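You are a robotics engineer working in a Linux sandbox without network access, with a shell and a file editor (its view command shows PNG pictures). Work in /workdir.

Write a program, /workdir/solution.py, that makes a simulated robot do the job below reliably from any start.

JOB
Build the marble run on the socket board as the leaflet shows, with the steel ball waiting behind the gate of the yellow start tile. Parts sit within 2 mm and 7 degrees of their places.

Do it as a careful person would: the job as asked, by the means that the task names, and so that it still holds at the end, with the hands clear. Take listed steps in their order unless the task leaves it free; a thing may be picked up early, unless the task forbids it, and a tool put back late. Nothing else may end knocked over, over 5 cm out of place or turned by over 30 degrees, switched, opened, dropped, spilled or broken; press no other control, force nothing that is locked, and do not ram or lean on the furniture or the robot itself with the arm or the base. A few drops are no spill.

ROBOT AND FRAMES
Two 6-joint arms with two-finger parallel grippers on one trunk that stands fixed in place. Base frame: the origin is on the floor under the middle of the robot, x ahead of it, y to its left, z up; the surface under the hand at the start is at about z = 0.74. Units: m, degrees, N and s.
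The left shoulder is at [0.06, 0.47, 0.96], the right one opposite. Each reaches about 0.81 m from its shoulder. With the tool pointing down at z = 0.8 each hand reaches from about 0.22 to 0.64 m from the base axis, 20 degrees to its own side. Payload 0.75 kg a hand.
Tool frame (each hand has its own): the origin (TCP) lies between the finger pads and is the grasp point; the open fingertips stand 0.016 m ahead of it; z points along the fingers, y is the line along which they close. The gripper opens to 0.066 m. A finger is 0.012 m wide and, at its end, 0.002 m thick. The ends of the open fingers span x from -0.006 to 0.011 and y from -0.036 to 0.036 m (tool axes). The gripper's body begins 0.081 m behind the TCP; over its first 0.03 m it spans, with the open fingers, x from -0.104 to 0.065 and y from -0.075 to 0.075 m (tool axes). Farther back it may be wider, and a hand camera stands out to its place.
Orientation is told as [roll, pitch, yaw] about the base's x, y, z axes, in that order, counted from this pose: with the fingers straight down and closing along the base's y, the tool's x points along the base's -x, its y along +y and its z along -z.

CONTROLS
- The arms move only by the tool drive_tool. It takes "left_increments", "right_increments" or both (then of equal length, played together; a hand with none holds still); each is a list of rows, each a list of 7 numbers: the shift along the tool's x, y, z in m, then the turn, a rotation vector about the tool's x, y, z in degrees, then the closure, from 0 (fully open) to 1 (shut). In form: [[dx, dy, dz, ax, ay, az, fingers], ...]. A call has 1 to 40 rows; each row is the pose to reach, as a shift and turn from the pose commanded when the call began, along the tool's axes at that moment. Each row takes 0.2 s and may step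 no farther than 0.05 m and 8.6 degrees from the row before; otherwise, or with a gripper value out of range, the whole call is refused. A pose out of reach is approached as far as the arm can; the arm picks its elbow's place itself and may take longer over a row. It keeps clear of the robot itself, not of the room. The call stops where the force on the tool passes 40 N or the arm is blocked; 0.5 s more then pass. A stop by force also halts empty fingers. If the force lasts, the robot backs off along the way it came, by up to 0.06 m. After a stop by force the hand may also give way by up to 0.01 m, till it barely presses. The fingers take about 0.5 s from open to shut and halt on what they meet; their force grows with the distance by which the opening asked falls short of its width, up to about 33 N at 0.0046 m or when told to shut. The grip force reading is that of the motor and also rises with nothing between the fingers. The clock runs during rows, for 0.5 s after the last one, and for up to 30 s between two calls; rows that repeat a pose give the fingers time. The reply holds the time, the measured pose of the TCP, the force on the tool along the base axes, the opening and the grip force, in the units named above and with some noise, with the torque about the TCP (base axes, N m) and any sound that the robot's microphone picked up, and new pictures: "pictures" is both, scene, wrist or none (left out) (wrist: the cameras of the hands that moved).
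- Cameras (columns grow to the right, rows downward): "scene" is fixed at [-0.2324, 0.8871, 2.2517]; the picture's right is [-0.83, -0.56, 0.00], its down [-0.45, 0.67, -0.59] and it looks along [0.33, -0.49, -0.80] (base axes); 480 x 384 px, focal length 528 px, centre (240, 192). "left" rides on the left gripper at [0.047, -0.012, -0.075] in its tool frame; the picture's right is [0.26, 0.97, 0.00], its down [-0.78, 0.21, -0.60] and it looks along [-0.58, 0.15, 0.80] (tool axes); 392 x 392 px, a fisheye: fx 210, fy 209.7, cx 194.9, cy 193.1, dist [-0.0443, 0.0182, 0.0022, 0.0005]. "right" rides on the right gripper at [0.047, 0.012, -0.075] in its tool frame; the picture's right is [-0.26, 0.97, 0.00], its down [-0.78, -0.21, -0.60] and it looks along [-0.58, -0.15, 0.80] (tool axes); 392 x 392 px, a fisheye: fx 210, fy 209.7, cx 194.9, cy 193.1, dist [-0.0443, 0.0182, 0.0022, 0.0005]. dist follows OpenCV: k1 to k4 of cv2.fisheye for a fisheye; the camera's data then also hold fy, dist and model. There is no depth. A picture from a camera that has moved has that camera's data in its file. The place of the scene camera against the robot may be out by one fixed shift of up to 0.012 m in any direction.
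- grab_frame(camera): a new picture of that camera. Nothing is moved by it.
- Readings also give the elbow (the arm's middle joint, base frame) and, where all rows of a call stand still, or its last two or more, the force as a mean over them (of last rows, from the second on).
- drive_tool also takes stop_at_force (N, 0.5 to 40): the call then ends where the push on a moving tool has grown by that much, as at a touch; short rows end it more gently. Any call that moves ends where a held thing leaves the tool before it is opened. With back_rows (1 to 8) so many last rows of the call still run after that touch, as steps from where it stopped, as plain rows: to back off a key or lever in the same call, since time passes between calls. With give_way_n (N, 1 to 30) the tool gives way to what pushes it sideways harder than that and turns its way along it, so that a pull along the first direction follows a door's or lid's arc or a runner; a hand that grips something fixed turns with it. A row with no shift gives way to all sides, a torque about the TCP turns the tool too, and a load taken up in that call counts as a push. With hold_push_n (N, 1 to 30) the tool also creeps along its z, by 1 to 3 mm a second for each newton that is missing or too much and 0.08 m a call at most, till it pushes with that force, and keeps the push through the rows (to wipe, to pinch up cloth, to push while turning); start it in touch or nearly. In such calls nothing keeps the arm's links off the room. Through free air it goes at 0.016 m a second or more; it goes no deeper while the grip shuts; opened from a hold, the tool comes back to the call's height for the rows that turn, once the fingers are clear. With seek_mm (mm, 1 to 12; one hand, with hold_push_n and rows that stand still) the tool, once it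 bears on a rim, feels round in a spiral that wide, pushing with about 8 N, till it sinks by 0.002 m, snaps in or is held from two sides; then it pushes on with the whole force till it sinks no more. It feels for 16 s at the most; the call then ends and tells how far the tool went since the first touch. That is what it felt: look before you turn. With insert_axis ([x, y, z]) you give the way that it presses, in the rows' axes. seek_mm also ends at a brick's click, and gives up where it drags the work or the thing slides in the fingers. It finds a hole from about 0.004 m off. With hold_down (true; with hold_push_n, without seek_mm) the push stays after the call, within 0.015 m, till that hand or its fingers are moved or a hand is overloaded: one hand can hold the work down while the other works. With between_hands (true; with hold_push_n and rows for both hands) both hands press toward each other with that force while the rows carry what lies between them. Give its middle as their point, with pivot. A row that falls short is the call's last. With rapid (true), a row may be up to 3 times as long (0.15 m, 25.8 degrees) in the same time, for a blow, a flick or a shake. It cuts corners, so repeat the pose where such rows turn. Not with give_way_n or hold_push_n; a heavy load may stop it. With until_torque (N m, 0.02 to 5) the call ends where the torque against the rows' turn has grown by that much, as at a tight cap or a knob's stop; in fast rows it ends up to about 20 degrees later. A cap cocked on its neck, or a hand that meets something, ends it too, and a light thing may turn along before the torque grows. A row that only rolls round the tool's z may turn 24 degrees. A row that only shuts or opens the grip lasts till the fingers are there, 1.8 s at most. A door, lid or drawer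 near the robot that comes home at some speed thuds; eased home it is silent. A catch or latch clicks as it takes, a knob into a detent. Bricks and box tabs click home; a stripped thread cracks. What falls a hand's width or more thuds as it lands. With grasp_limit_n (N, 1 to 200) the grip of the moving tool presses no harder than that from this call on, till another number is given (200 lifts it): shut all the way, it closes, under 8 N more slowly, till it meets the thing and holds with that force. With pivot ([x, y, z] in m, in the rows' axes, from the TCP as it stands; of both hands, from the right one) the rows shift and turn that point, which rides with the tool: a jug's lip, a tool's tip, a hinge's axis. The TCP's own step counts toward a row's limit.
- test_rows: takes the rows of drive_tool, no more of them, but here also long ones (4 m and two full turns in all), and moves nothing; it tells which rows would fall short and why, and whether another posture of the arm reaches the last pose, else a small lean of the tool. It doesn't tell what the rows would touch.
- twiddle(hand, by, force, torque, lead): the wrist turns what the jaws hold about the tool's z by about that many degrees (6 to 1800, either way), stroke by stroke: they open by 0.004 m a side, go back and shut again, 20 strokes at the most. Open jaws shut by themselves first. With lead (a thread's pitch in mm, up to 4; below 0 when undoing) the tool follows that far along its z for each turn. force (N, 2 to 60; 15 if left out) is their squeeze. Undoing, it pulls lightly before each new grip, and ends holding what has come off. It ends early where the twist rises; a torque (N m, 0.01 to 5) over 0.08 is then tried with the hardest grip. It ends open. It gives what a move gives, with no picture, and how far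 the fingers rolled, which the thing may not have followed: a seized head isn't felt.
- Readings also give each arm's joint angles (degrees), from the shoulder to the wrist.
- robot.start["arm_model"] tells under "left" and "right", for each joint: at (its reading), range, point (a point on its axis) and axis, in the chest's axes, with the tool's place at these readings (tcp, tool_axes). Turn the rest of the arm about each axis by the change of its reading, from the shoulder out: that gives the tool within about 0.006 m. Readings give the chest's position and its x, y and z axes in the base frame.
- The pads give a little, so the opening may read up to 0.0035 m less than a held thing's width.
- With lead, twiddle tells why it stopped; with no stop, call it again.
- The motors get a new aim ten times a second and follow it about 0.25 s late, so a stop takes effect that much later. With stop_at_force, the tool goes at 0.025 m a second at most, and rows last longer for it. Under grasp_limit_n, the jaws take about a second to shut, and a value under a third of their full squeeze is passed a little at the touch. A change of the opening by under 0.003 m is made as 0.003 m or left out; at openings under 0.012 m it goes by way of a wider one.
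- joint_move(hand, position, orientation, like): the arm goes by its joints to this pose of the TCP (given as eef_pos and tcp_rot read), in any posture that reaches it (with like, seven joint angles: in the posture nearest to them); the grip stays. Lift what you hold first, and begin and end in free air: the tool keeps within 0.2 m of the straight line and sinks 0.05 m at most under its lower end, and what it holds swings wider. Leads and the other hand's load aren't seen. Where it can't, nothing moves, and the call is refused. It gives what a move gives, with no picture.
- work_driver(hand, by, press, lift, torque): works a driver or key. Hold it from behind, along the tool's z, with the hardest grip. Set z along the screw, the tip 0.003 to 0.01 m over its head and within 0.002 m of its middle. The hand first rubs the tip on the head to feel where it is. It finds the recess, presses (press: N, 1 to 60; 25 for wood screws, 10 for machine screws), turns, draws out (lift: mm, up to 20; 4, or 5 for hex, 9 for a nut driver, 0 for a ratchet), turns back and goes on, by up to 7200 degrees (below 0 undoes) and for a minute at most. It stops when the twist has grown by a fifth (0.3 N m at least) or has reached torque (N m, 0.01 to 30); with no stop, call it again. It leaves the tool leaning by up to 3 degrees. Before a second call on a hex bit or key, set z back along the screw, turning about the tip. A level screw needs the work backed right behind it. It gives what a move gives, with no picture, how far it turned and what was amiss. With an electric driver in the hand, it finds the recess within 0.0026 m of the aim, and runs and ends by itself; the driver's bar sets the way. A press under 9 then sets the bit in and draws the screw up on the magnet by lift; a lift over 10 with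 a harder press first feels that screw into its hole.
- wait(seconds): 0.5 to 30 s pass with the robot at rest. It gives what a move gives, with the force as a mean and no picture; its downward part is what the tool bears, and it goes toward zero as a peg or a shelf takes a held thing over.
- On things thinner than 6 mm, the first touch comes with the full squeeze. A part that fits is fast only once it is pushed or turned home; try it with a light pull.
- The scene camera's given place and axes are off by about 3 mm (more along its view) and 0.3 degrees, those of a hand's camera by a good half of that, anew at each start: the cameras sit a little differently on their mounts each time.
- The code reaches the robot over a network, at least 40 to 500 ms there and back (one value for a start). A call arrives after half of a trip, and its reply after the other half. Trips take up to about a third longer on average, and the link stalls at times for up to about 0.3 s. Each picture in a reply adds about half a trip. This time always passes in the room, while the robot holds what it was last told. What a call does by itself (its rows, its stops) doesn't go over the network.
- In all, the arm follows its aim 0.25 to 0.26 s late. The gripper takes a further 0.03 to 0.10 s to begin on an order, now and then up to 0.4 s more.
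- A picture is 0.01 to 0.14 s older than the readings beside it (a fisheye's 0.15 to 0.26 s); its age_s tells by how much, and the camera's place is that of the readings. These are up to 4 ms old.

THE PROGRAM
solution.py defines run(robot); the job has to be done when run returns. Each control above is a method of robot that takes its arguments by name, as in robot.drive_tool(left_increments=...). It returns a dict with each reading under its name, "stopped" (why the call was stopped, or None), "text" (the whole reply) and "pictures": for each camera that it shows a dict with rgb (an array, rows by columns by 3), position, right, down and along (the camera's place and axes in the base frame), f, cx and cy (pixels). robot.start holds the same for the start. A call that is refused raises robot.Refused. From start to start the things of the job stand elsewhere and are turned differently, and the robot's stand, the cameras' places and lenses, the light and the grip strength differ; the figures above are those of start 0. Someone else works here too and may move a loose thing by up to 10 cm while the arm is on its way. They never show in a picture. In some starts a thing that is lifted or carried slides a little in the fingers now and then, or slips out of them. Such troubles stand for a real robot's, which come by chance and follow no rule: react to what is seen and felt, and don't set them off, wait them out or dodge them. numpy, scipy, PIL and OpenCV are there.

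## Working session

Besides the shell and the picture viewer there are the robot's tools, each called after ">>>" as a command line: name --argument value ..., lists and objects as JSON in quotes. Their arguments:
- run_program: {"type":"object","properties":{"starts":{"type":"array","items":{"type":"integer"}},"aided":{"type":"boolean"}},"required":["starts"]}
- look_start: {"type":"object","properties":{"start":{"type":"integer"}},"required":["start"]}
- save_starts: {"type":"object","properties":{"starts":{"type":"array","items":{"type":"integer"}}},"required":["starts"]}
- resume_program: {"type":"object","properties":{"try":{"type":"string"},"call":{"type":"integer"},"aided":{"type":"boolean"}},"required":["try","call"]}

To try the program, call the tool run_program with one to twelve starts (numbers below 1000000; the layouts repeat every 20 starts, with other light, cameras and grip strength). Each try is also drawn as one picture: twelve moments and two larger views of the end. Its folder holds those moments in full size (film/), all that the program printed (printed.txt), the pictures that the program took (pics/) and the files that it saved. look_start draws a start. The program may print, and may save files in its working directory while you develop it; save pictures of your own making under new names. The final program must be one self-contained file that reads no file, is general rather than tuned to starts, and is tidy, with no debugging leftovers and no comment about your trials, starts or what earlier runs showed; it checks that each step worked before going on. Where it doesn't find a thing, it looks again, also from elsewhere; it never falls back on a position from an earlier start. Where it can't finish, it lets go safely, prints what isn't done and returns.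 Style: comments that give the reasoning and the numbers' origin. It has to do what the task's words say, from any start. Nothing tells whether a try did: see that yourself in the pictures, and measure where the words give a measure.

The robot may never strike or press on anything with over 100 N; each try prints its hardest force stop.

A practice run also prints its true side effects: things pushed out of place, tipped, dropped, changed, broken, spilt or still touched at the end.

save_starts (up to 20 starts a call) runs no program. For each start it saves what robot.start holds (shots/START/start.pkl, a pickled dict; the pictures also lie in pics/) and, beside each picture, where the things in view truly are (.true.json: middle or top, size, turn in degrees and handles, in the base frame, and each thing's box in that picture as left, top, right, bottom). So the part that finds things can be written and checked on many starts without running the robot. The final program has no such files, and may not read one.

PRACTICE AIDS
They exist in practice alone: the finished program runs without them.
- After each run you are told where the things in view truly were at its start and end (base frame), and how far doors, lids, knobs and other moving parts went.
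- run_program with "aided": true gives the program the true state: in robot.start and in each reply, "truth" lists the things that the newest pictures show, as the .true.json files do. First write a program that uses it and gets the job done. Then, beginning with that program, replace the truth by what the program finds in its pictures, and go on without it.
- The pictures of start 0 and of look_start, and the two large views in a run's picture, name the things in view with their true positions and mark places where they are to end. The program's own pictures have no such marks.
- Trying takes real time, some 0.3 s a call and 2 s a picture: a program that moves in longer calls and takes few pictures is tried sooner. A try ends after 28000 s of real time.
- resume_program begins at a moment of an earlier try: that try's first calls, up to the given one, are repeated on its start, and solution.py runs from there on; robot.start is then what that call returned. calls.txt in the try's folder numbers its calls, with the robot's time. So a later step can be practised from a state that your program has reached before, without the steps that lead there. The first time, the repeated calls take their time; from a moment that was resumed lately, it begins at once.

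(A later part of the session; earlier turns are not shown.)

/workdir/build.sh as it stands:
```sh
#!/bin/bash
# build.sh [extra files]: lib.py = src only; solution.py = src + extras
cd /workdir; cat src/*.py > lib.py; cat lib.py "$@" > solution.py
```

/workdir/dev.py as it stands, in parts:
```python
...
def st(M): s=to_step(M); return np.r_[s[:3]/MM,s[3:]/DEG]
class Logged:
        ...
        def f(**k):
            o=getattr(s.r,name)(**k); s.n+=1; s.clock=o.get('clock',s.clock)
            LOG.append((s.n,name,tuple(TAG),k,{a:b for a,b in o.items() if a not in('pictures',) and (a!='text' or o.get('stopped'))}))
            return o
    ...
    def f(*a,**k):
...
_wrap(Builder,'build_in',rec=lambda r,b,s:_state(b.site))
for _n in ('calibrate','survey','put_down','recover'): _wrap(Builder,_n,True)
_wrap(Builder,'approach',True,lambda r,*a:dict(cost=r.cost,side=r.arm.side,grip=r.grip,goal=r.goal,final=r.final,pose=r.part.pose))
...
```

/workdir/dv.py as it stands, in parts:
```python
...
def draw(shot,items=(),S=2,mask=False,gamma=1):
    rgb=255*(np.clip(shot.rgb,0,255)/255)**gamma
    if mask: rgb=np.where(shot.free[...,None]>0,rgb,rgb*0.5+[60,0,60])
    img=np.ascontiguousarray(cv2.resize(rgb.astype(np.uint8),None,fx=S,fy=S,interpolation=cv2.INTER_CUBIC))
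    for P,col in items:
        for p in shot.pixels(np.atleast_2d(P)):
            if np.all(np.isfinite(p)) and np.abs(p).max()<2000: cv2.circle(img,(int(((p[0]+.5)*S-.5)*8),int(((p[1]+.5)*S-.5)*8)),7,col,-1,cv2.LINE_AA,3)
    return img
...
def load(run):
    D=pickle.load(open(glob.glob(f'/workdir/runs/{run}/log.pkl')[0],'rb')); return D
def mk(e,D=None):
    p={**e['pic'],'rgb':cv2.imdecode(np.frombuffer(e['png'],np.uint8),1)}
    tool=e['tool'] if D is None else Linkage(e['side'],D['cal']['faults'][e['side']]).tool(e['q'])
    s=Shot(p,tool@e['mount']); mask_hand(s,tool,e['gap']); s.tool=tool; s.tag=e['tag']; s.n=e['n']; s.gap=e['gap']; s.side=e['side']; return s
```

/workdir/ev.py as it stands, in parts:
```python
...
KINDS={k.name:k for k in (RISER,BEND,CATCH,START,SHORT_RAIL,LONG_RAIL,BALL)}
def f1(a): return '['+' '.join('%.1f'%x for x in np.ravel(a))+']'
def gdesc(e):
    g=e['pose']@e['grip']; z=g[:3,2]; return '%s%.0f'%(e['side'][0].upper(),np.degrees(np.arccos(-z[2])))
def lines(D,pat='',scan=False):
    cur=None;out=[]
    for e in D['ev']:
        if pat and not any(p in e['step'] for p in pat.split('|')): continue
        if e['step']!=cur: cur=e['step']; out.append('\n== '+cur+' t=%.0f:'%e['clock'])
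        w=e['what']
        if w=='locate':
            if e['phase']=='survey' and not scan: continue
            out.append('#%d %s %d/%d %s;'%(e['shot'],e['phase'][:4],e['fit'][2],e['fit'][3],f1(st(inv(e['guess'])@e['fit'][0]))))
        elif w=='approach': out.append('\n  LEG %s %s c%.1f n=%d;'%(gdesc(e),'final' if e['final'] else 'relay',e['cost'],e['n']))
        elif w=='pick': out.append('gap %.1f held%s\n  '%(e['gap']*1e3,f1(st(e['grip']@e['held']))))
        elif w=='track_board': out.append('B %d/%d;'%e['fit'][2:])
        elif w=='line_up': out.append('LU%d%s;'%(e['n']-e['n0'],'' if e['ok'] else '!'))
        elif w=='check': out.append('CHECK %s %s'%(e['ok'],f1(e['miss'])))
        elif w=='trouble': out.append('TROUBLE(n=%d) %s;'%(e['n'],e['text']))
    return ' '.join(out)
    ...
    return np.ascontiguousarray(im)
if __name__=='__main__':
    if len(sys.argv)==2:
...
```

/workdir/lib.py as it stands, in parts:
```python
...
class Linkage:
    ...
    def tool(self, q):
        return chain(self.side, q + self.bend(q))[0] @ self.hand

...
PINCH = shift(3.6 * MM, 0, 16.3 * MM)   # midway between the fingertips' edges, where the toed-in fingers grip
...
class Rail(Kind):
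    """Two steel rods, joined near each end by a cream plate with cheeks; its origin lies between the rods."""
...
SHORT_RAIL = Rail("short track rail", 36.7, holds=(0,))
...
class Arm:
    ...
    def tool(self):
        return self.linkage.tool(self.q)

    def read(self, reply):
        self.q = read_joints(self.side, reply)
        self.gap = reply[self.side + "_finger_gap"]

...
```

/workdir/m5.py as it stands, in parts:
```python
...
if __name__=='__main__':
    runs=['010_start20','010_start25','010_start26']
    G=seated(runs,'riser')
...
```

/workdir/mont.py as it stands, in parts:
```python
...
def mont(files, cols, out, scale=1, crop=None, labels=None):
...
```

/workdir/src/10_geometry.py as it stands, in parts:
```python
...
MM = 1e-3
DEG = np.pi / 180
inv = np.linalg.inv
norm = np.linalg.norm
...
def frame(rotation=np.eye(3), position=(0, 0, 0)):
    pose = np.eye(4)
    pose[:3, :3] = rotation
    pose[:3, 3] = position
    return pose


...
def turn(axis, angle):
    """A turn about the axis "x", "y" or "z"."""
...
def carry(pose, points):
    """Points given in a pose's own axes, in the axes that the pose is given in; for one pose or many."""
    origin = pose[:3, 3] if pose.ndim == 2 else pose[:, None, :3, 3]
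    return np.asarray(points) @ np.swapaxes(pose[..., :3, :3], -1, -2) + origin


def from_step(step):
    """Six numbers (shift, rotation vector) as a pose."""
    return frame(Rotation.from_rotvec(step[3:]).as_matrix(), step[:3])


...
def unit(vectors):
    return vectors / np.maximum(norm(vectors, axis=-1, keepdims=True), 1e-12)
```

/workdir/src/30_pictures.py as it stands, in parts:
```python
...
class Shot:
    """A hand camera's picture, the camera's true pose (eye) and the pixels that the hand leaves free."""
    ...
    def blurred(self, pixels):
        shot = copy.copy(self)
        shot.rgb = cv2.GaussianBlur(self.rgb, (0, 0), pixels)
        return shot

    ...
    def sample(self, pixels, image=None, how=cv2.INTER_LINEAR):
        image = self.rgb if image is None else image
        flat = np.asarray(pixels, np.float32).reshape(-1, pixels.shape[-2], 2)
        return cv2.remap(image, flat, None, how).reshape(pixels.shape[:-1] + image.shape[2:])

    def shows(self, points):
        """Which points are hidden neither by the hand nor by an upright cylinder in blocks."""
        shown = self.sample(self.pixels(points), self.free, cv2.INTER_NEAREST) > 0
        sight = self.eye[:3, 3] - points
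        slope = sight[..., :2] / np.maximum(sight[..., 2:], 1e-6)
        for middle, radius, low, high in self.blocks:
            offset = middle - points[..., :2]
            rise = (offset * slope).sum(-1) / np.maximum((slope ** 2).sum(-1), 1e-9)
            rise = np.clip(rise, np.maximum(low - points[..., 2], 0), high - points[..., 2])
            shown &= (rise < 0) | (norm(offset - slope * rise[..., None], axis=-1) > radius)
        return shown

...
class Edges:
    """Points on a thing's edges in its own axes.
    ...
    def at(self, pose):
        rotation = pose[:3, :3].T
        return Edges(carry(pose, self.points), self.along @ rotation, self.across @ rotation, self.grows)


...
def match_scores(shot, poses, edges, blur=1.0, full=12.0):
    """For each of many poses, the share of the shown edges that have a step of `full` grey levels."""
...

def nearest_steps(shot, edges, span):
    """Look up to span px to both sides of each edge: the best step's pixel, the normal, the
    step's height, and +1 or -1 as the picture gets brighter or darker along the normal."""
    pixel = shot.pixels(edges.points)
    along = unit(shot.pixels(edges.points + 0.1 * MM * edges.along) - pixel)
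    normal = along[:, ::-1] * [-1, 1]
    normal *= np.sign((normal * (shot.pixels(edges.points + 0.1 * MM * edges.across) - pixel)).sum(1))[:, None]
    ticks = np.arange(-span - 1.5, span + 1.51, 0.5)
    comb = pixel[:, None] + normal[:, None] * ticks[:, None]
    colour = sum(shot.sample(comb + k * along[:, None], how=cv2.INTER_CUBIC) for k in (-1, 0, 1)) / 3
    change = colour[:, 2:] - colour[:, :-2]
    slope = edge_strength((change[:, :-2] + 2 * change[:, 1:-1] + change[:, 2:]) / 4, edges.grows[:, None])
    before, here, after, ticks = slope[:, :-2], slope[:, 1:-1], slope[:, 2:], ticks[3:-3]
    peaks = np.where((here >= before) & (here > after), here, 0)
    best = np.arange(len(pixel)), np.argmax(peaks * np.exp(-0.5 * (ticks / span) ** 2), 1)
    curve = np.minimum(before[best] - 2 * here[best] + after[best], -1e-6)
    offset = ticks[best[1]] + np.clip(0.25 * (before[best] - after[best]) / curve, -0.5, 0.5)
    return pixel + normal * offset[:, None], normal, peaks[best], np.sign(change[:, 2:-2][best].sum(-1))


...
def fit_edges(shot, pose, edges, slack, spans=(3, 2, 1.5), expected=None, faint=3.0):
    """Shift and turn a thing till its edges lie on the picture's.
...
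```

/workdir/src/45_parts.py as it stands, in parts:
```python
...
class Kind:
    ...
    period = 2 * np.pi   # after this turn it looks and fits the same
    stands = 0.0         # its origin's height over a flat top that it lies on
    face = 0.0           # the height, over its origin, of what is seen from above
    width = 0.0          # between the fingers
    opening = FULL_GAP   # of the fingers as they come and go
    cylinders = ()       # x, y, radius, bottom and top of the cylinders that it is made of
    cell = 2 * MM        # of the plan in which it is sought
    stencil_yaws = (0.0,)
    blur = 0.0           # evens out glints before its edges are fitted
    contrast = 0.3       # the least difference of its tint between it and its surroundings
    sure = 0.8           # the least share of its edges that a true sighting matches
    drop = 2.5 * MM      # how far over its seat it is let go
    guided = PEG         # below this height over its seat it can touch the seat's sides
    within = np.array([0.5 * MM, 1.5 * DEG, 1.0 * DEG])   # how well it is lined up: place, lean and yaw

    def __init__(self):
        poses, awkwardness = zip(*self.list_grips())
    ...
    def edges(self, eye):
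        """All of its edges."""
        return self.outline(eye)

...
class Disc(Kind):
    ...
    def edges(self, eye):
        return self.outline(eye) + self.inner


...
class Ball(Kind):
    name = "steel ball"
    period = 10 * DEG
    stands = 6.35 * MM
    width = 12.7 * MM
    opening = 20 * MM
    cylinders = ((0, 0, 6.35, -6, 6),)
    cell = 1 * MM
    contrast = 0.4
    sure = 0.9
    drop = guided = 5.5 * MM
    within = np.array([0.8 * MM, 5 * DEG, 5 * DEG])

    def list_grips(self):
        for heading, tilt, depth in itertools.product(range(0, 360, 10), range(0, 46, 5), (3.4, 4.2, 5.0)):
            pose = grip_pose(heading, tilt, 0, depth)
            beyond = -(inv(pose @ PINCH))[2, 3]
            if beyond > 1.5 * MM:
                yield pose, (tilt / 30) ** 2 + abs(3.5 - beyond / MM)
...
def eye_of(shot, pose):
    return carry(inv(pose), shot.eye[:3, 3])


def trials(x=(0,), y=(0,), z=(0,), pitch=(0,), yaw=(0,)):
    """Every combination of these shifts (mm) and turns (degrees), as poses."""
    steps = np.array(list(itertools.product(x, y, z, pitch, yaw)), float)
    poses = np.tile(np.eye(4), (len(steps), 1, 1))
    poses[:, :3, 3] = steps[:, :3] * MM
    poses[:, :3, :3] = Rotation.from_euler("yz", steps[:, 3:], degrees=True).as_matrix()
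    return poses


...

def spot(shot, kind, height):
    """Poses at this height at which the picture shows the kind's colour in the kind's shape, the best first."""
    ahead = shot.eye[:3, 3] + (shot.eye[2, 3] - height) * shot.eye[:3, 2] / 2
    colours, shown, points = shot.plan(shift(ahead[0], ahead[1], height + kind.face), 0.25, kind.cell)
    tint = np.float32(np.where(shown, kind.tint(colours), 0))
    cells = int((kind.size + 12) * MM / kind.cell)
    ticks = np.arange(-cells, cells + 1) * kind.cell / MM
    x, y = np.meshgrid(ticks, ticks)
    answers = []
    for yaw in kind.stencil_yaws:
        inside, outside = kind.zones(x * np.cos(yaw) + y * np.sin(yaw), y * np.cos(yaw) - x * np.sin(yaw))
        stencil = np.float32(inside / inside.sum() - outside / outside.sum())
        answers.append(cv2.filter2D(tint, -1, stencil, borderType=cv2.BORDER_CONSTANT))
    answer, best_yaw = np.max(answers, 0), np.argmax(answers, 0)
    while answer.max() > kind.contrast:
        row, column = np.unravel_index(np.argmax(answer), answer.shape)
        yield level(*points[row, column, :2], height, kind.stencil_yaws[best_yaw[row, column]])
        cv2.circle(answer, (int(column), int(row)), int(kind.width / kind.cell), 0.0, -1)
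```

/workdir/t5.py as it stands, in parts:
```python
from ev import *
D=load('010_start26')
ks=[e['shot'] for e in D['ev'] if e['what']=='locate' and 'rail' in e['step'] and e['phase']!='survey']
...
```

View /workdir/v/a.png

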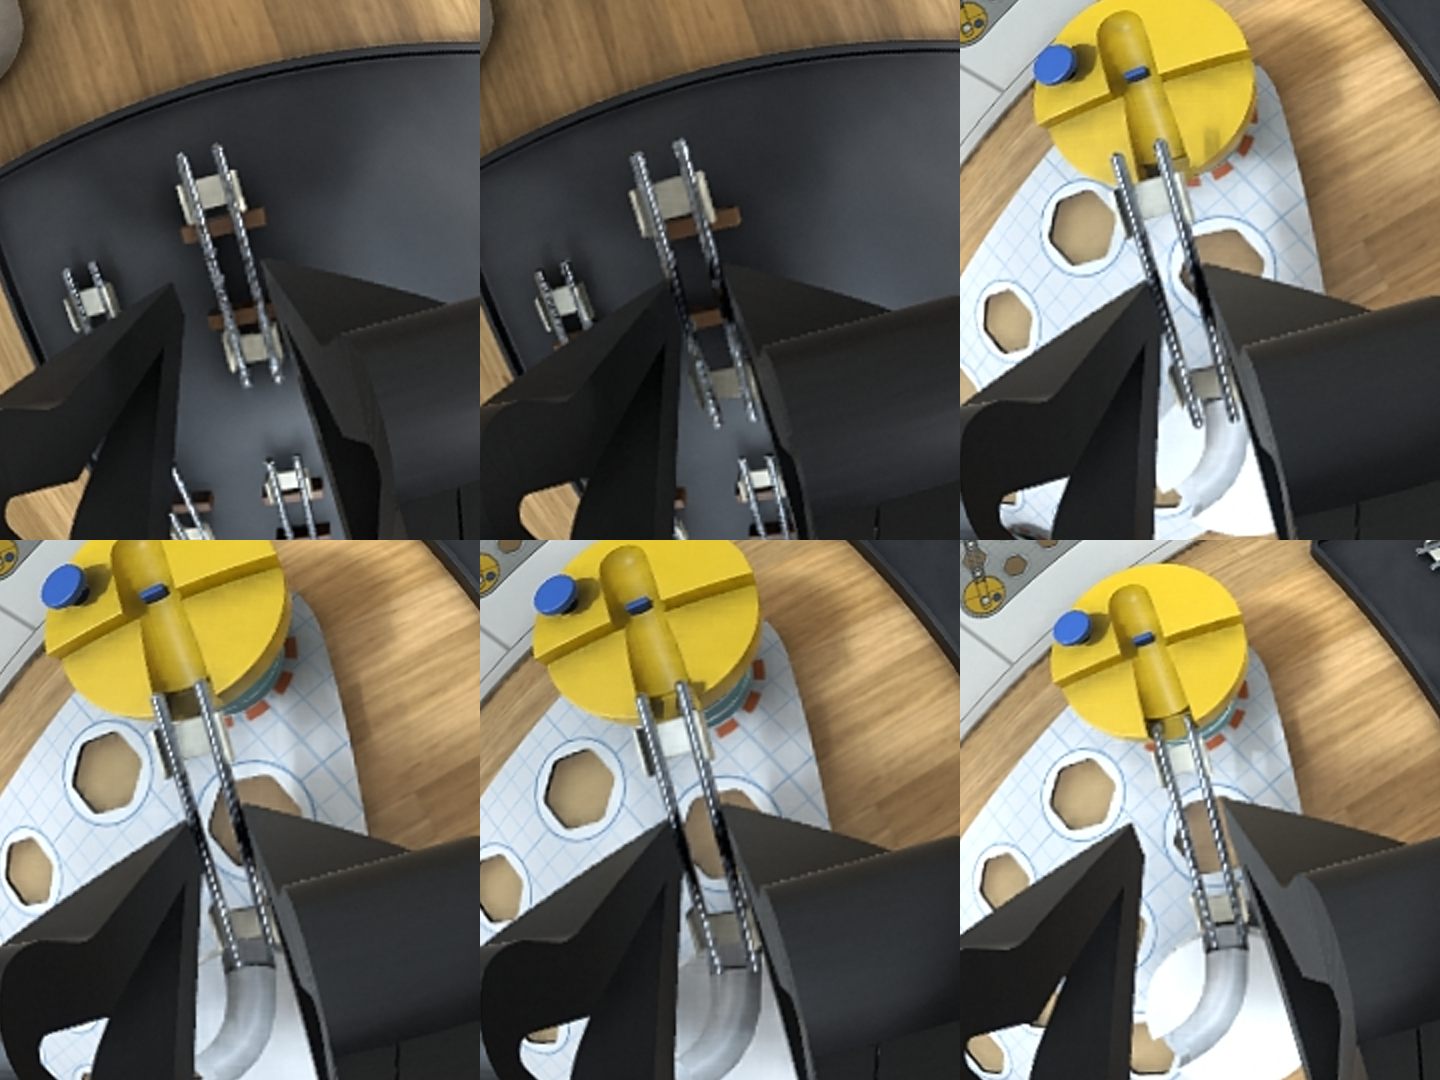

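```bash
cd /workdir; cp -r src old/src_010b; python3 - <<'E'
import re
def sub(path, a, b):
    s=open(path).read(); assert s.count(a)==1,(path,a,s.count(a)); open(path,'w').write(s.replace(a,b))
sub('src/10_geometry.py','''    """Six numbers (shift, rotation vector) as a pose."""
    return frame(Rotation.from_rotvec(step[3:]).as_matrix(), step[:3])
''','''    """Six numbers (shift, rotation vector) as a pose; for one step or many."""
    pose = np.zeros(step.shape[:-1] + (4, 4))
    pose[..., :3, :3] = Rotation.from_rotvec(step[..., 3:]).as_matrix()
    pose[..., :3, 3], pose[..., 3, 3] = step[..., :3], 1
    return pose
''')
sub('src/30_pictures.py','''        for middle, radius, low, high in self.blocks:
            offset''','''        corners = np.r_[points.reshape(-1, 3), self.eye[None, :3, 3]]
        least, most = corners.min(0), corners.max(0)
        for middle, radius, low, high in self.blocks:
            if high < least[2] or np.any(middle + radius < least[:2]) or np.any(middle - radius > most[:2]):
                continue
            offset''')
sub('src/30_pictures.py','''def nearest_steps(shot''','''def search(shot, guess, edges, spread):
    """The pose near a guess at which edges match best: random tries, drawn ever closer around the best so far."""
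    draws = np.random.default_rng(0)
    steps = np.zeros((1, 6))
    for scale, blur, count in ((1.0, 2.0, 2000), (0.35, 1.6, 800), (0.15, 1.2, 500), (0.07, 1.0, 500)):
        steps = np.r_[steps, draws.choice(steps, count) + scale * draws.normal(size=(count, 6))]
        scores = match_scores(shot, guess @ from_step(steps * spread), edges, blur, 25) - 0.008 * (steps ** 2).sum(1)
        steps = steps[np.argsort(-scores)[:25]]
    return guess @ from_step(steps[0] * spread)


def nearest_steps(shot''')
s=open('src/45_parts.py').read()
i=s.index('def trials(');j=s.index('def spot(')
s=s[:i]+'''def fit_part(shot, kind, guess, loose, axes):
    """Seek a part's outline, and a disc's turn after that; then fit all of its edges."""
    own = inv(axes) @ guess
    outline = kind.outline(eye_of(shot, guess)).at(own)
    expected = axes
    if isinstance(kind, Disc):
        unturned = np.r_[loose[:5], 0.1 * DEG]
        pose = fit_edges(shot, search(shot, axes, outline, unturned), outline, unturned, (3, 2), axes).pose
        swing = round(min(3 * loose[5], kind.period / 2) / DEG)
        turns = own @ np.array([turn("z", yaw * DEG) for yaw in range(-swing, swing + 1)]) @ inv(own)
        twist = turns[np.argmax(match_scores(shot, pose @ turns, kind.inner.at(own)))]
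        pose, expected = pose @ twist, axes @ twist
    else:
        pose = search(shot, axes, outline, loose)
    fit = fit_edges(shot, pose, kind.edges(eye_of(shot, pose @ own)).at(own), loose, (2.5, 2, 1.5), expected)
    return fit._replace(pose=fit.pose @ own)


def locate(shot, kind, guess, *slacks, axes=None):
    """Fit a part near a guess, with each slack in turn till the fit is good; they are in its own axes, or in those given.

    One picture tells little about the distance along the line of sight, so a wider slack has to fit clearly better.
    """
    if kind.blur:
        shot = shot.blurred(kind.blur * shot.focal[0] / norm(eye_of(shot, guess)))
    best = None
    for loose in slacks:
        fit = fit_part(shot, kind, guess, loose * kind.freedom, guess if axes is None else axes)
        if best is None or 3 * fit.matched - fit.shown > 3 * best.matched - 0.8 * best.shown:
            best = fit
        if best.matched > 0.85 * best.shown:
            break
    return best


def locate_held(shot, kind, tool, held):
    """Fit a part in the fingers: it lies midway between them, but may have slid or swung in their plane."""
    pinch, guess = tool @ PINCH, tool @ held
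    across = pinch[:3, 1]
    forward = unit(np.cross(across, guess[:3, 2]))
    yaw = 3.0
    if isinstance(kind, Rail):
        # The flat fingers leave a rail no turn about the upright.
        along, yaw = forward * np.sign(forward @ guess[:3, 0]), 0.2
        guess[:3, :3] = np.array([along, np.cross(guess[:3, 2], along), guess[:3, 2]]).T
    guess[:3, 3] -= across * (across @ (guess - pinch)[:3, 3])
    axes = frame(np.array([forward, across, np.cross(forward, across)]).T, pinch[:3, 3])
    as_taken = np.r_[np.array([1.5, 0.25, 0.8]) * MM, np.array([0.8, 0.5, yaw]) * DEG]
    slid = np.r_[np.array([3.0, 0.25, 4.0]) * MM, np.array([2.0, 5.0, yaw]) * DEG]
    return locate(shot, kind, guess, as_taken, slid, axes=axes)


'''+s[j:]
s=s.replace('''    blur = 0.0 ''','''    freedom = np.ones(6)   # which of the six numbers of its pose a picture tells
    blur = 0.0 ''')
s=s.replace('''    contrast = 0.4
    sure = 0.9
''','''    freedom = np.array([1, 1, 0.1, 0.01, 0.01, 0.01])
    contrast = 0.4
    sure = 0.9
''')
open('src/45_parts.py','w').write(s)
E
./build.sh dev.py
cat > t4.py <<'E'
from ev import *
import time
def heldrun(r,pat,ims=None):
    D=load(r); leg=None
    for e in D['ev']:
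        if not any(p in e['step'] for p in pat.split('|')): continue
        if e['what']=='approach': leg=e; held=None; print('\n',r[-2:],e['step'][-26:],gdesc(e),end=' ')
        if e['what']=='locate' and e['phase'] in('pick','insert','put_down'):
            s=mk(D['shots'][e['shot']]); kind=KINDS[e['kind']]
            if held is None: held=inv(s.tool)@e['guess']
            t0=time.time(); f=locate_held(s,kind,s.tool,held); now=inv(s.tool)@f.pose
            d=st(inv(held)@now)
            print(' #%d %d/%d'%(e['shot'],f.matched,f.shown),f1(d),end='')
            if norm(d[:3])>2.5 or norm(d[3:5])>1.5: held=now; print('*',end='')
            if ims is not None:
                p=carry(f.pose,kind.edges(eye_of(s,f.pose)).points); ims.append(draw(s,[(p[s.shows(p)],(255,0,0))],3)[60:720,390:780])
if __name__=='__main__':
    ims=[];t0=time.time()
    for r in ('010_start20','010_start25','010_start26'): heldrun(r,'rail',ims)
    mont([ims[k] for k in (0,1,2,3,4,5,6,10)],4,'v/a.png')
    heldrun('010_start20','riser 1 of tower 2|catch|start'); heldrun('010_start25','riser 1 of tower 2'); heldrun('010_start26','riser 4 of tower 1|riser 1 of tower 2|bend'); print(time.time()-t0)
E
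python3 t4.py
```

```text
 20 the rail from tower 2 to 3 R32  #103 72/99 [-0.4 -0.3 1.4 0.6 0.9 0.0] #104 69/97 [0.8 -0.3 0.5 0.6 0.3 -0.0]
 25 the rail from tower 2 to 3 R15  #97 95/116 [-0.1 -0.1 -0.2 0.3 0.3 0.0] #98 91/113 [0.1 -0.1 0.6 -0.3 0.1 -0.1]
 26 the rail from tower 1 to 2 R10  #116 46/63 [0.1 -0.1 0.5 0.3 -0.1 0.0] #117 52/64 [0.2 -0.1 -0.0 0.4 -0.0 -0.2] #118 44/65 [0.2 -0.1 -0.3 0.2 -0.1 -0.2] #119 46/64 [1.0 -0.1 1.1 0.1 -0.6 -0.3] #120 58/63 [-0.4 0.3 1.5 2.7 -6.1 0.6]* #121 51/63 [-0.0 -0.1 -0.2 0.3 0.1 0.2] #122 49/63 [0.0 -0.2 -0.4 0.4 0.1 0.2]
 26 the rail from tower 1 to 2 R10  #128 48/65 [-0.0 -0.1 -0.3 -0.8 0.3 -0.2] #129 55/65 [-0.1 -0.1 -1.1 0.2 0.4 -0.0] #130 51/65 [0.1 -0.2 -0.9 0.4 0.6 0.0] #131 43/65 [0.1 -0.1 -0.7 0.1 0.1 -0.2] #132 40/65 [0.1 -0.2 -1.1 -0.0 0.8 -0.1] #133 38/63 [0.1 0.5 -0.1 -1.3 6.3 -0.5]* #134 47/65 [-0.0 -0.2 1.3 0.0 -0.5 -0.1] #135 54/65 [-0.4 -0.3 0.7 2.9 -8.6 0.5]*
 26 the rail from tower 1 to 2 R11 
 20 riser 1 of tower 2 L15  #26 75/87 [0.3 0.1 0.3 0.4 0.3 -1.2] #27 71/88 [-2.0 -0.5 -4.5 -0.2 0.1 -1.4]*
 20 riser 1 of tower 2 L16  #33 77/87 [-0.3 -0.1 -0.1 -0.7 0.5 -0.9] #34 78/87 [-0.3 -0.2 -0.1 -0.7 0.5 -0.3] #35 79/87 [-0.2 -0.1 -0.2 -0.8 0.5 -0.3]
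 20 ange catch tile of tower 4 R0  #87 63/64 [0.1 0.0 0.4 0.4 -0.7 -0.4] #88 61/63 [-0.6 1.0 0.3 0.2 -0.2 -2.8] #89 63/64 [-0.7 1.1 0.2 0.2 -0.2 -2.9] #90 64/64 [-0.7 1.0 0.3 0.3 -0.2 -2.8] #91 63/64 [-0.7 1.1 0.2 0.3 -0.3 -2.8]
 20 llow start tile of tower 1 R0  #94 81/85 [-0.7 0.1 0.7 -0.8 0.8 -0.5] #95 80/85 [-0.4 -0.0 0.2 -0.8 0.6 -0.4]
 20 llow start tile of tower 1 L10  #97 89/95 [0.1 -0.0 0.3 -0.2 -1.2 0.0] #98 79/95 [-0.0 0.0 0.2 -0.3 -0.8 0.0] #99 79/95 [-0.3 0.0 0.4 -0.2 -0.5 -0.0] #100 83/95 [-0.2 0.1 0.4 -0.1 -0.6 0.1]
 25 riser 1 of tower 2 L10  #18 76/86 [0.5 -0.3 0.3 -0.7 0.2 0.2] #19 75/87 [0.5 -0.3 0.3 -0.6 0.3 0.1] #20 79/87 [0.5 -0.3 0.4 -0.7 0.3 0.6] #21 77/86 [0.5 -0.3 0.3 -0.7 0.2 0.1] #22 79/87 [0.5 -0.3 0.3 -0.7 0.3 0.9] #23 79/87 [0.5 -0.3 0.3 -0.7 0.2 0.5] #24 78/87 [0.5 -0.3 0.3 -0.7 0.2 0.8] #25 78/87 [0.5 -0.3 0.3 -0.8 0.3 0.5]
 26 riser 4 of tower 1 L0  #43 87/89 [-0.2 0.0 0.0 -0.6 0.3 -0.0] #44 72/90 [-0.1 0.1 0.0 -0.4 0.1 -0.3]
 26 riser 4 of tower 1 R25  #46 83/88 [-0.1 0.0 0.0 0.1 0.1 -0.4] #47 70/88 [-0.1 0.1 0.2 0.1 -0.1 1.3] #48 77/88 [-0.1 0.0 0.1 -0.0 0.0 0.2] #49 79/88 [-0.1 -0.0 0.1 -0.1 0.0 -0.1] #50 76/88 [-0.1 0.1 0.1 0.0 0.0 1.3] #51 77/87 [-0.1 -0.0 0.0 -0.1 0.0 -0.1] #52 80/88 [-0.1 0.1 0.1 0.0 0.0 1.3]
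 26 riser 1 of tower 2 L15  #55 68/87 [0.2 -0.1 0.3 0.1 -0.2 -1.2] #56 71/87 [0.2 -0.1 0.3 0.0 -0.1 -1.3] #57 75/87 [0.2 -0.1 0.2 0.0 -0.0 -0.8] #58 77/87 [0.2 -0.1 0.3 0.0 -0.1 -0.5] #59 76/87 [0.2 -0.1 0.2 -0.1 -0.4 -0.2] #60 76/87 [0.2 -0.1 0.3 -0.1 -0.4 -0.2] #61 76/86 [0.2 -0.1 0.3 -0.2 -0.4 0.1]
 26 white bend tile of tower 2 R14  #87 78/78 [0.3 -0.6 0.1 0.7 0.4 0.2] #88 73/78 [0.3 -0.4 -0.3 0.8 0.6 0.4] #89 72/78 [0.3 -0.7 -0.5 0.5 0.6 9.8] #90 74/80 [0.2 -0.6 -0.6 0.6 0.7 9.9] #91 72/79 [0.1 -0.5 -0.7 0.4 1.2 10.2]
 26 white bend tile of tower 3 R0  #102 60/61 [0.0 0.2 0.4 0.5 -0.8 0.1] #103 61/61 [0.0 0.2 0.2 0.8 -1.0 0.1]
 26 white bend tile of tower 3 L4  #105 69/69 [-0.3 -0.2 0.5 0.9 0.4 -0.4] #106 62/69 [-0.4 -0.7 0.9 0.2 0.2 -0.2] #107 63/67 [-0.3 -0.3 0.6 1.0 0.3 -0.1]
 26 white bend tile of tower 3 L1  #110 55/58 [-0.0 -0.4 0.8 -0.1 -0.6 -0.2] #111 57/58 [-0.0 -0.4 0.9 -0.3 -0.5 -0.1] #112 56/57 [-0.1 -0.5 1.0 -0.1 -0.3 -0.2]11.057250022888184
```

```bash
cd /workdir; cat > t5.py <<'E'
from ev import *
D=load('010_start26')
e=[e for e in D['ev'] if e['what']=='locate' and e['shot']==116][0]
s=mk(D['shots'][116]); held=inv(s.tool)@e['guess']
ims=[]
for k in (116,117,119,120,122):
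    s=mk(D['shots'][k]); 
    P=s.tool@held
    f=locate_held(s,SHORT_RAIL,s.tool,held); p=carry(f.pose,SHORT_RAIL.edges(eye_of(s,f.pose)).points)
    ims.append(draw(s,[(p[s.shows(p)],(255,0,0))],6)[420:1440,850:1330])
mont(ims[:4],4,'v/a.png')
E
python3 t5.py
```

```text
(no output)
```

View /workdir/v/a.png

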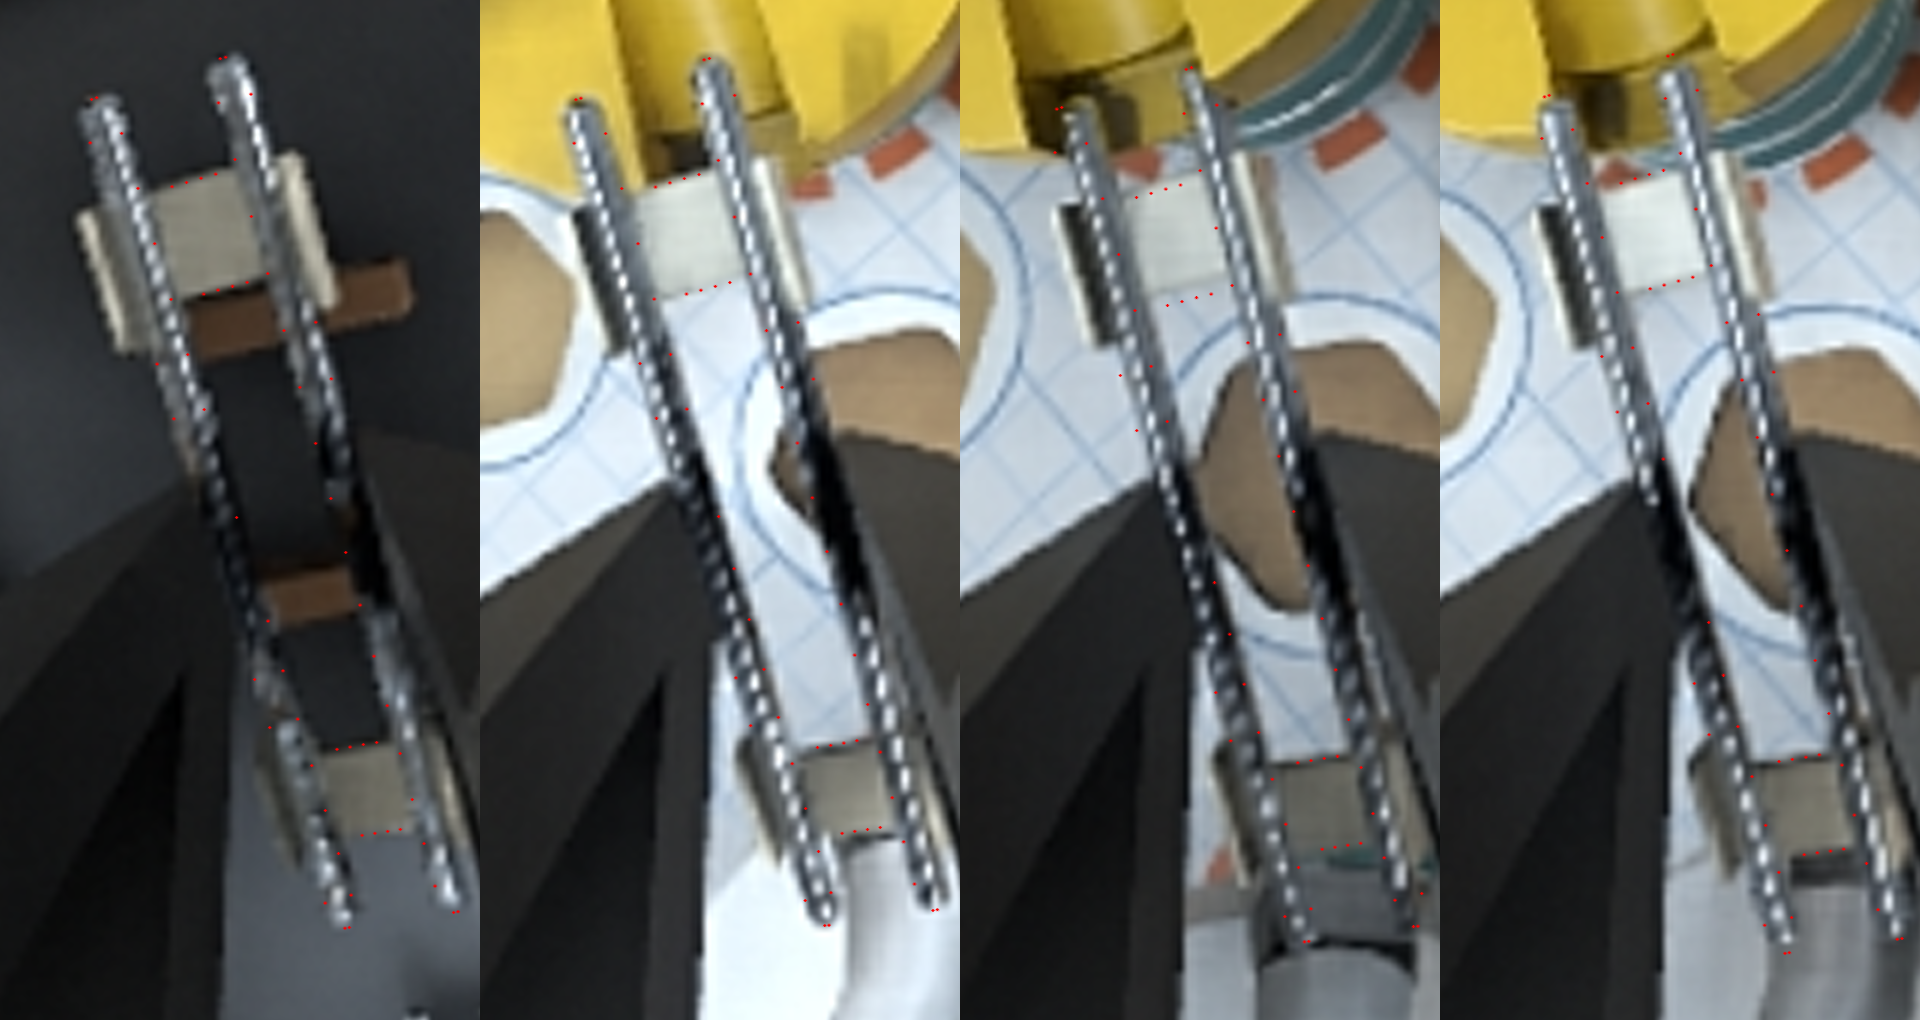

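```bash
cd /workdir; cat > t6.py <<'E'
from ev import *
import lib
rec=[]
_fp=lib.fit_part
def fp(shot,kind,guess,loose,axes):
    f=_fp(shot,kind,guess,loose,axes); E=kind.edges(eye_of(shot,f.pose)); sc=match_scores(shot,[f.pose],E,1,25)[0]
    rec.append((f,sc)); return f._replace(matched=0)
lib.fit_part=fp
for r in ('010_start20','010_start25','010_start26'):
    D=load(r)
    for e in D['ev']:
        if 'rail' not in e['step']: continue
        if e['what']=='approach': held=None; print(r,e['step'])
        if e['what']=='locate' and e['phase'] in('pick','insert','put_down'):
            s=mk(D['shots'][e['shot']]); kind=KINDS[e['kind']]
            if held is None: held=inv(s.tool)@e['guess']
            rec.clear(); locate_held(s,kind,s.tool,held)
            print(' #%d'%e['shot'],*['%d/%d %.2f %s'%(f.matched,f.shown,sc,f1(st(inv(s.tool@held)@f.pose))) for f,sc in rec])
E
python3 t6.py
```

```text
010_start20 the rail from tower 2 to 3
 #103 72/99 0.71 [-0.4 -0.3 1.4 0.6 0.9 0.0] 75/98 0.71 [-1.0 -0.2 1.8 1.2 1.3 0.0]
 #104 69/97 0.70 [0.8 -0.3 0.5 0.6 0.3 -0.0] 75/98 0.72 [-0.8 -0.1 1.4 5.2 0.7 -0.2]
010_start25 the rail from tower 2 to 3
 #97 95/116 0.71 [-0.1 -0.1 -0.2 0.3 0.3 0.0] 95/116 0.71 [-0.1 -0.1 -0.3 0.9 0.4 0.0]
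 #98 91/113 0.71 [0.1 -0.1 0.6 -0.3 0.1 -0.1] 94/113 0.71 [0.1 -0.1 0.7 -1.4 0.0 -0.1]
010_start26 the rail from tower 1 to 2
 #116 46/63 0.69 [0.1 -0.1 0.5 0.3 -0.1 0.0] 46/63 0.69 [0.0 -0.1 0.7 1.8 -0.5 -0.0]
 #117 52/64 0.85 [0.2 -0.1 -0.0 0.4 -0.0 -0.2] 55/64 0.85 [0.1 -0.1 0.0 1.8 -0.2 -0.1]
 #118 44/65 0.70 [0.2 -0.1 -0.3 0.2 -0.1 -0.2] 47/64 0.74 [-0.5 -0.4 -1.3 0.9 -5.6 0.4]
 #119 46/64 0.61 [1.0 -0.1 1.1 0.1 -0.6 -0.3] 47/63 0.66 [0.0 0.0 0.6 1.7 -6.3 0.4]
 #120 41/64 0.66 [1.0 0.0 0.6 0.0 -0.0 0.1] 58/63 0.76 [-0.4 0.3 1.5 2.7 -6.1 0.6]
 #121 45/63 0.68 [-0.1 -0.1 -0.1 -0.2 -0.1 -0.2] 51/63 0.78 [-0.4 0.2 1.4 2.5 -5.6 0.6]
 #122 46/63 0.69 [-0.1 -0.2 -0.5 0.3 0.1 -0.1] 45/63 0.77 [-0.3 0.1 0.7 2.3 -6.5 0.6]
010_start26 the rail from tower 1 to 2
 #128 42/65 0.73 [-0.1 -0.1 -0.2 -0.1 0.2 -0.2] 48/65 0.74 [-0.0 -0.1 -0.3 -0.8 0.3 -0.2]
 #129 55/65 0.77 [-0.1 -0.1 -1.1 0.2 0.4 -0.0] 54/65 0.78 [0.0 -0.0 -0.5 0.2 2.0 -0.2]
 #130 51/65 0.77 [0.1 -0.2 -0.9 0.4 0.6 0.0] 51/65 0.77 [0.2 -0.1 -0.4 1.7 2.3 -0.2]
 #131 43/65 0.78 [0.1 -0.1 -0.7 0.1 0.1 -0.2] 47/65 0.78 [0.2 -0.1 -0.7 0.3 2.2 -0.5]
 #132 40/65 0.75 [0.1 -0.2 -1.1 -0.0 0.8 -0.1] 41/65 0.75 [0.1 0.0 -0.5 0.4 2.5 -0.4]
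 #133 31/65 0.77 [-0.1 0.2 -1.9 -0.2 0.3 -0.4] 38/63 0.80 [0.1 0.5 -0.1 -1.3 6.3 -0.5]
 #134 50/65 0.71 [0.1 -0.1 -0.5 0.0 0.0 -0.2] 50/65 0.72 [0.1 -0.0 -0.3 0.1 2.1 -0.5]
 #135 55/65 0.72 [-0.2 0.4 1.3 0.4 -0.6 -0.1] 54/65 0.76 [-0.3 0.1 0.0 2.6 -3.8 0.2]
010_start26 the rail from tower 1 to 2
```

```bash
cd /workdir; python3 - <<'E'
def sub(path, a, b):
    s=open(path).read(); assert s.count(a)==1,(path,a,s.count(a)); open(path,'w').write(s.replace(a,b))
sub('src/30_pictures.py','''    colour = sum(shot.sample(comb + k * along[:, None], how=cv2.INTER_CUBIC) for k in (-1, 0, 1)) / 3
''','''    smear = (along * norm(edges.along, axis=1)[:, None])[:, None]
    colour = sum(shot.sample(comb + k * smear, how=cv2.INTER_CUBIC) for k in np.linspace(-1.2, 1.2, 7)) / 7
''')
E
./build.sh dev.py; cat > t6.py <<'E'
from ev import *
import lib
rec=[]
_fp=lib.fit_part
def fp(shot,kind,guess,loose,axes):
    f=_fp(shot,kind,guess,loose,axes); E=kind.edges(eye_of(shot,f.pose)); sc=match_scores(shot,[f.pose],E,1,25)[0]
    rec.append((f,sc)); return f._replace(matched=0)
lib.fit_part=fp
Ds={r:load(r) for r in ('010_start20','010_start25','010_start26')}
_out=Rail.outline
def trial(name,filt,smear):
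    def outline(self,eye):
        E=_out(self,eye); al=E.along*np.where(np.abs(E.along[:,:1])>.9,smear,1); return Edges(E.points,al,E.across,E.grows)
    Rail.outline=outline
    def bl(self,px):
        s=copy.copy(self); s.rgb=filt(self.rgb,px); return s
    Shot.blurred=bl
    print(name); sh=[]
    for r,D in Ds.items():
        for e in D['ev']:
            if 'rail' not in e['step']: continue
            if e['what']=='approach': held=None
            if e['what']=='locate' and e['phase'] in('pick','insert','put_down') and e['shot']<130:
                s=mk(D['shots'][e['shot']]); kind=KINDS[e['kind']]
                if held is None: held=inv(s.tool)@e['guess']
                rec.clear(); locate_held(s,kind,s.tool,held); (a,sa),(b,sb)=rec; d=st(inv(s.tool@held)@b.pose)
                print(' #%d %d,%d %+d'%(e['shot'],100*a.matched/a.shown,100*b.matched/b.shown,100*(sb-sa)),f1(d[[0,2,4]]),end='')
    print()
G=lambda im,px: cv2.GaussianBlur(im,(0,0),px)
K=cv2.getStructuringElement(cv2.MORPH_ELLIPSE,(3,3)); K2=np.ones((3,3),np.uint8)
trial('gauss s1',G,1); trial('gauss s4',G,4); trial('gauss.6 s4',lambda im,px:G(im,.6*px),4)
trial('med3 s4',lambda im,px:G(cv2.medianBlur(im,3),.6*px),4)
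trial('med5 s4',lambda im,px:G(cv2.medianBlur(im,5),.5*px),4)
trial('open+ s4',lambda im,px:G(cv2.morphologyEx(im,cv2.MORPH_OPEN,K),.6*px),4)
trial('open3 s4',lambda im,px:G(cv2.morphologyEx(im,cv2.MORPH_OPEN,K2),.6*px),4)
E
python3 t6.py
```

```text
gauss s1
 #103 75,76 +0 [-0.9 1.8 1.2] #104 71,79 +2 [-0.7 1.4 0.7] #97 81,81 +0 [-0.2 -0.3 0.4] #98 83,84 +0 [0.1 0.7 0.0] #116 73,75 +0 [0.1 0.4 -1.2] #117 81,85 +0 [0.1 -0.0 -0.2] #118 69,78 +3 [-0.4 -1.1 -5.2] #119 70,76 +5 [0.1 0.4 -6.5] #120 64,92 +10 [-0.4 1.5 -6.3] #121 71,79 +10 [-0.4 1.5 -5.5] #122 73,76 +7 [-0.3 1.0 -5.7] #128 64,75 +0 [-0.0 -0.3 0.2] #129 83,83 +0 [0.0 -0.6 1.9]
gauss s4
 #103 78,80 +0 [-0.9 1.8 1.2] #104 75,82 +2 [-0.7 1.4 0.8] #97 83,84 +0 [-0.1 -0.2 0.4] #98 80,82 +0 [0.2 0.7 0.0] #116 77,77 +0 [0.0 0.8 -0.2] #117 82,84 +0 [0.1 -0.1 -0.7] #118 70,75 +3 [-0.4 -1.1 -5.0] #119 67,81 +5 [0.2 0.4 -6.2] #120 70,92 +10 [-0.4 1.5 -6.1] #121 71,77 +10 [-0.4 1.1 -6.2] #122 74,71 +8 [-0.3 0.9 -5.9] #128 72,76 +0 [-0.0 -0.9 -0.9] #129 81,78 +0 [-0.0 -0.9 1.1]
gauss.6 s4
 #103 74,79 +0 [-0.9 1.8 1.2] #104 73,84 +2 [-1.0 1.6 0.9] #97 82,81 +0 [-0.1 -0.3 0.4] #98 85,85 +0 [0.2 0.6 -0.1] #116 80,81 +0 [0.1 1.3 1.4] #117 89,87 +0 [0.1 0.0 -0.7] #118 76,84 +4 [-0.3 -1.0 -4.6] #119 73,82 +5 [-0.1 0.8 -6.7] #120 75,90 +8 [-0.5 0.9 -7.9] #121 69,84 +9 [-0.4 0.4 -8.2] #122 74,80 +6 [-0.3 1.0 -6.1] #128 73,70 +0 [-0.1 0.5 1.8] #129 81,81 +0 [0.1 -0.8 1.4]
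med3 s4
 #103 83,82 +0 [-0.8 1.7 1.2] #104 77,85 +2 [-0.8 1.4 0.8] #97 86,85 +0 [-0.1 -0.2 0.4] #98 85,86 +0 [0.2 0.7 -0.1] #116 74,74 +0 [0.1 0.6 -0.8] #117 84,83 +0 [0.0 -0.2 -1.2] #118 75,78 +2 [-0.3 -0.9 -4.1] #119 56,84 +6 [-0.1 1.0 -5.9] #120 67,78 +10 [-0.5 0.8 -8.0] #121 69,69 +9 [-0.5 0.8 -7.1] #122 73,84 +7 [-0.4 0.3 -7.2] #128 64,72 +0 [-0.1 -0.5 -0.5] #129 78,80 +0 [0.2 -0.7 1.8]
med5 s4
 #103 69,75 +0 [-0.7 1.7 1.2] #104 72,80 +1 [-0.1 1.0 0.3] #97 80,80 +0 [-0.2 -0.3 0.4] #98 78,79 +0 [0.1 0.6 0.4] #116 66,66 +0 [0.0 0.2 -1.8] #117 70,69 +0 [-0.1 -0.9 -2.6] #118 61,67 +2 [-0.5 -1.0 -5.3] #119 53,70 +4 [-0.5 0.2 -9.5] #120 49,70 +5 [-0.7 -0.1 -11.3] #121 48,73 +4 [-0.8 -0.4 -11.4] #122 46,71 +4 [-0.5 -0.4 -8.5] #128 58,56 +0 [-0.1 -0.5 -0.5] #129 60,60 +0 [-0.0 -1.9 -0.8]
open+ s4
 #103 75,81 +1 [-0.8 1.7 1.2] #104 77,83 +2 [-0.6 1.4 0.7] #97 85,85 +0 [-0.2 -0.3 0.4] #98 86,90 +0 [0.2 0.6 0.0] #116 77,66 -1 [0.0 1.6 1.7] #117 82,85 +0 [0.1 0.0 -0.2] #118 82,78 +2 [-0.4 -0.7 -4.0] #119 64,89 +3 [-0.5 0.7 -8.2] #120 59,92 +6 [-0.5 1.2 -7.5] #121 68,85 +5 [-0.3 0.6 -7.3] #122 69,80 +6 [-0.2 0.8 -5.8] #128 66,73 +0 [-0.0 -1.0 -1.3] #129 78,84 +0 [0.0 -0.4 1.8]
open3 s4
 #103 78,81 +0 [-1.0 1.8 1.2] #104 79,81 +2 [-0.8 1.5 0.8] #97 80,81 +0 [-0.3 -0.4 0.5] #98 80,83 +0 [0.2 0.6 0.1] #116 79,73 -1 [0.1 0.9 0.1] #117 82,84 +0 [0.1 0.0 -0.3] #118 83,78 +1 [-0.3 -0.2 -2.3] #119 65,87 +4 [-0.5 0.8 -8.7] #120 57,90 +10 [-0.5 1.2 -7.5] #121 66,87 +3 [-0.4 0.9 -7.6] #122 67,76 +6 [-0.2 0.9 -5.9] #128 64,69 +0 [-0.0 -1.3 -2.0] #129 78,84 +0 [-0.0 -0.5 1.5]
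```

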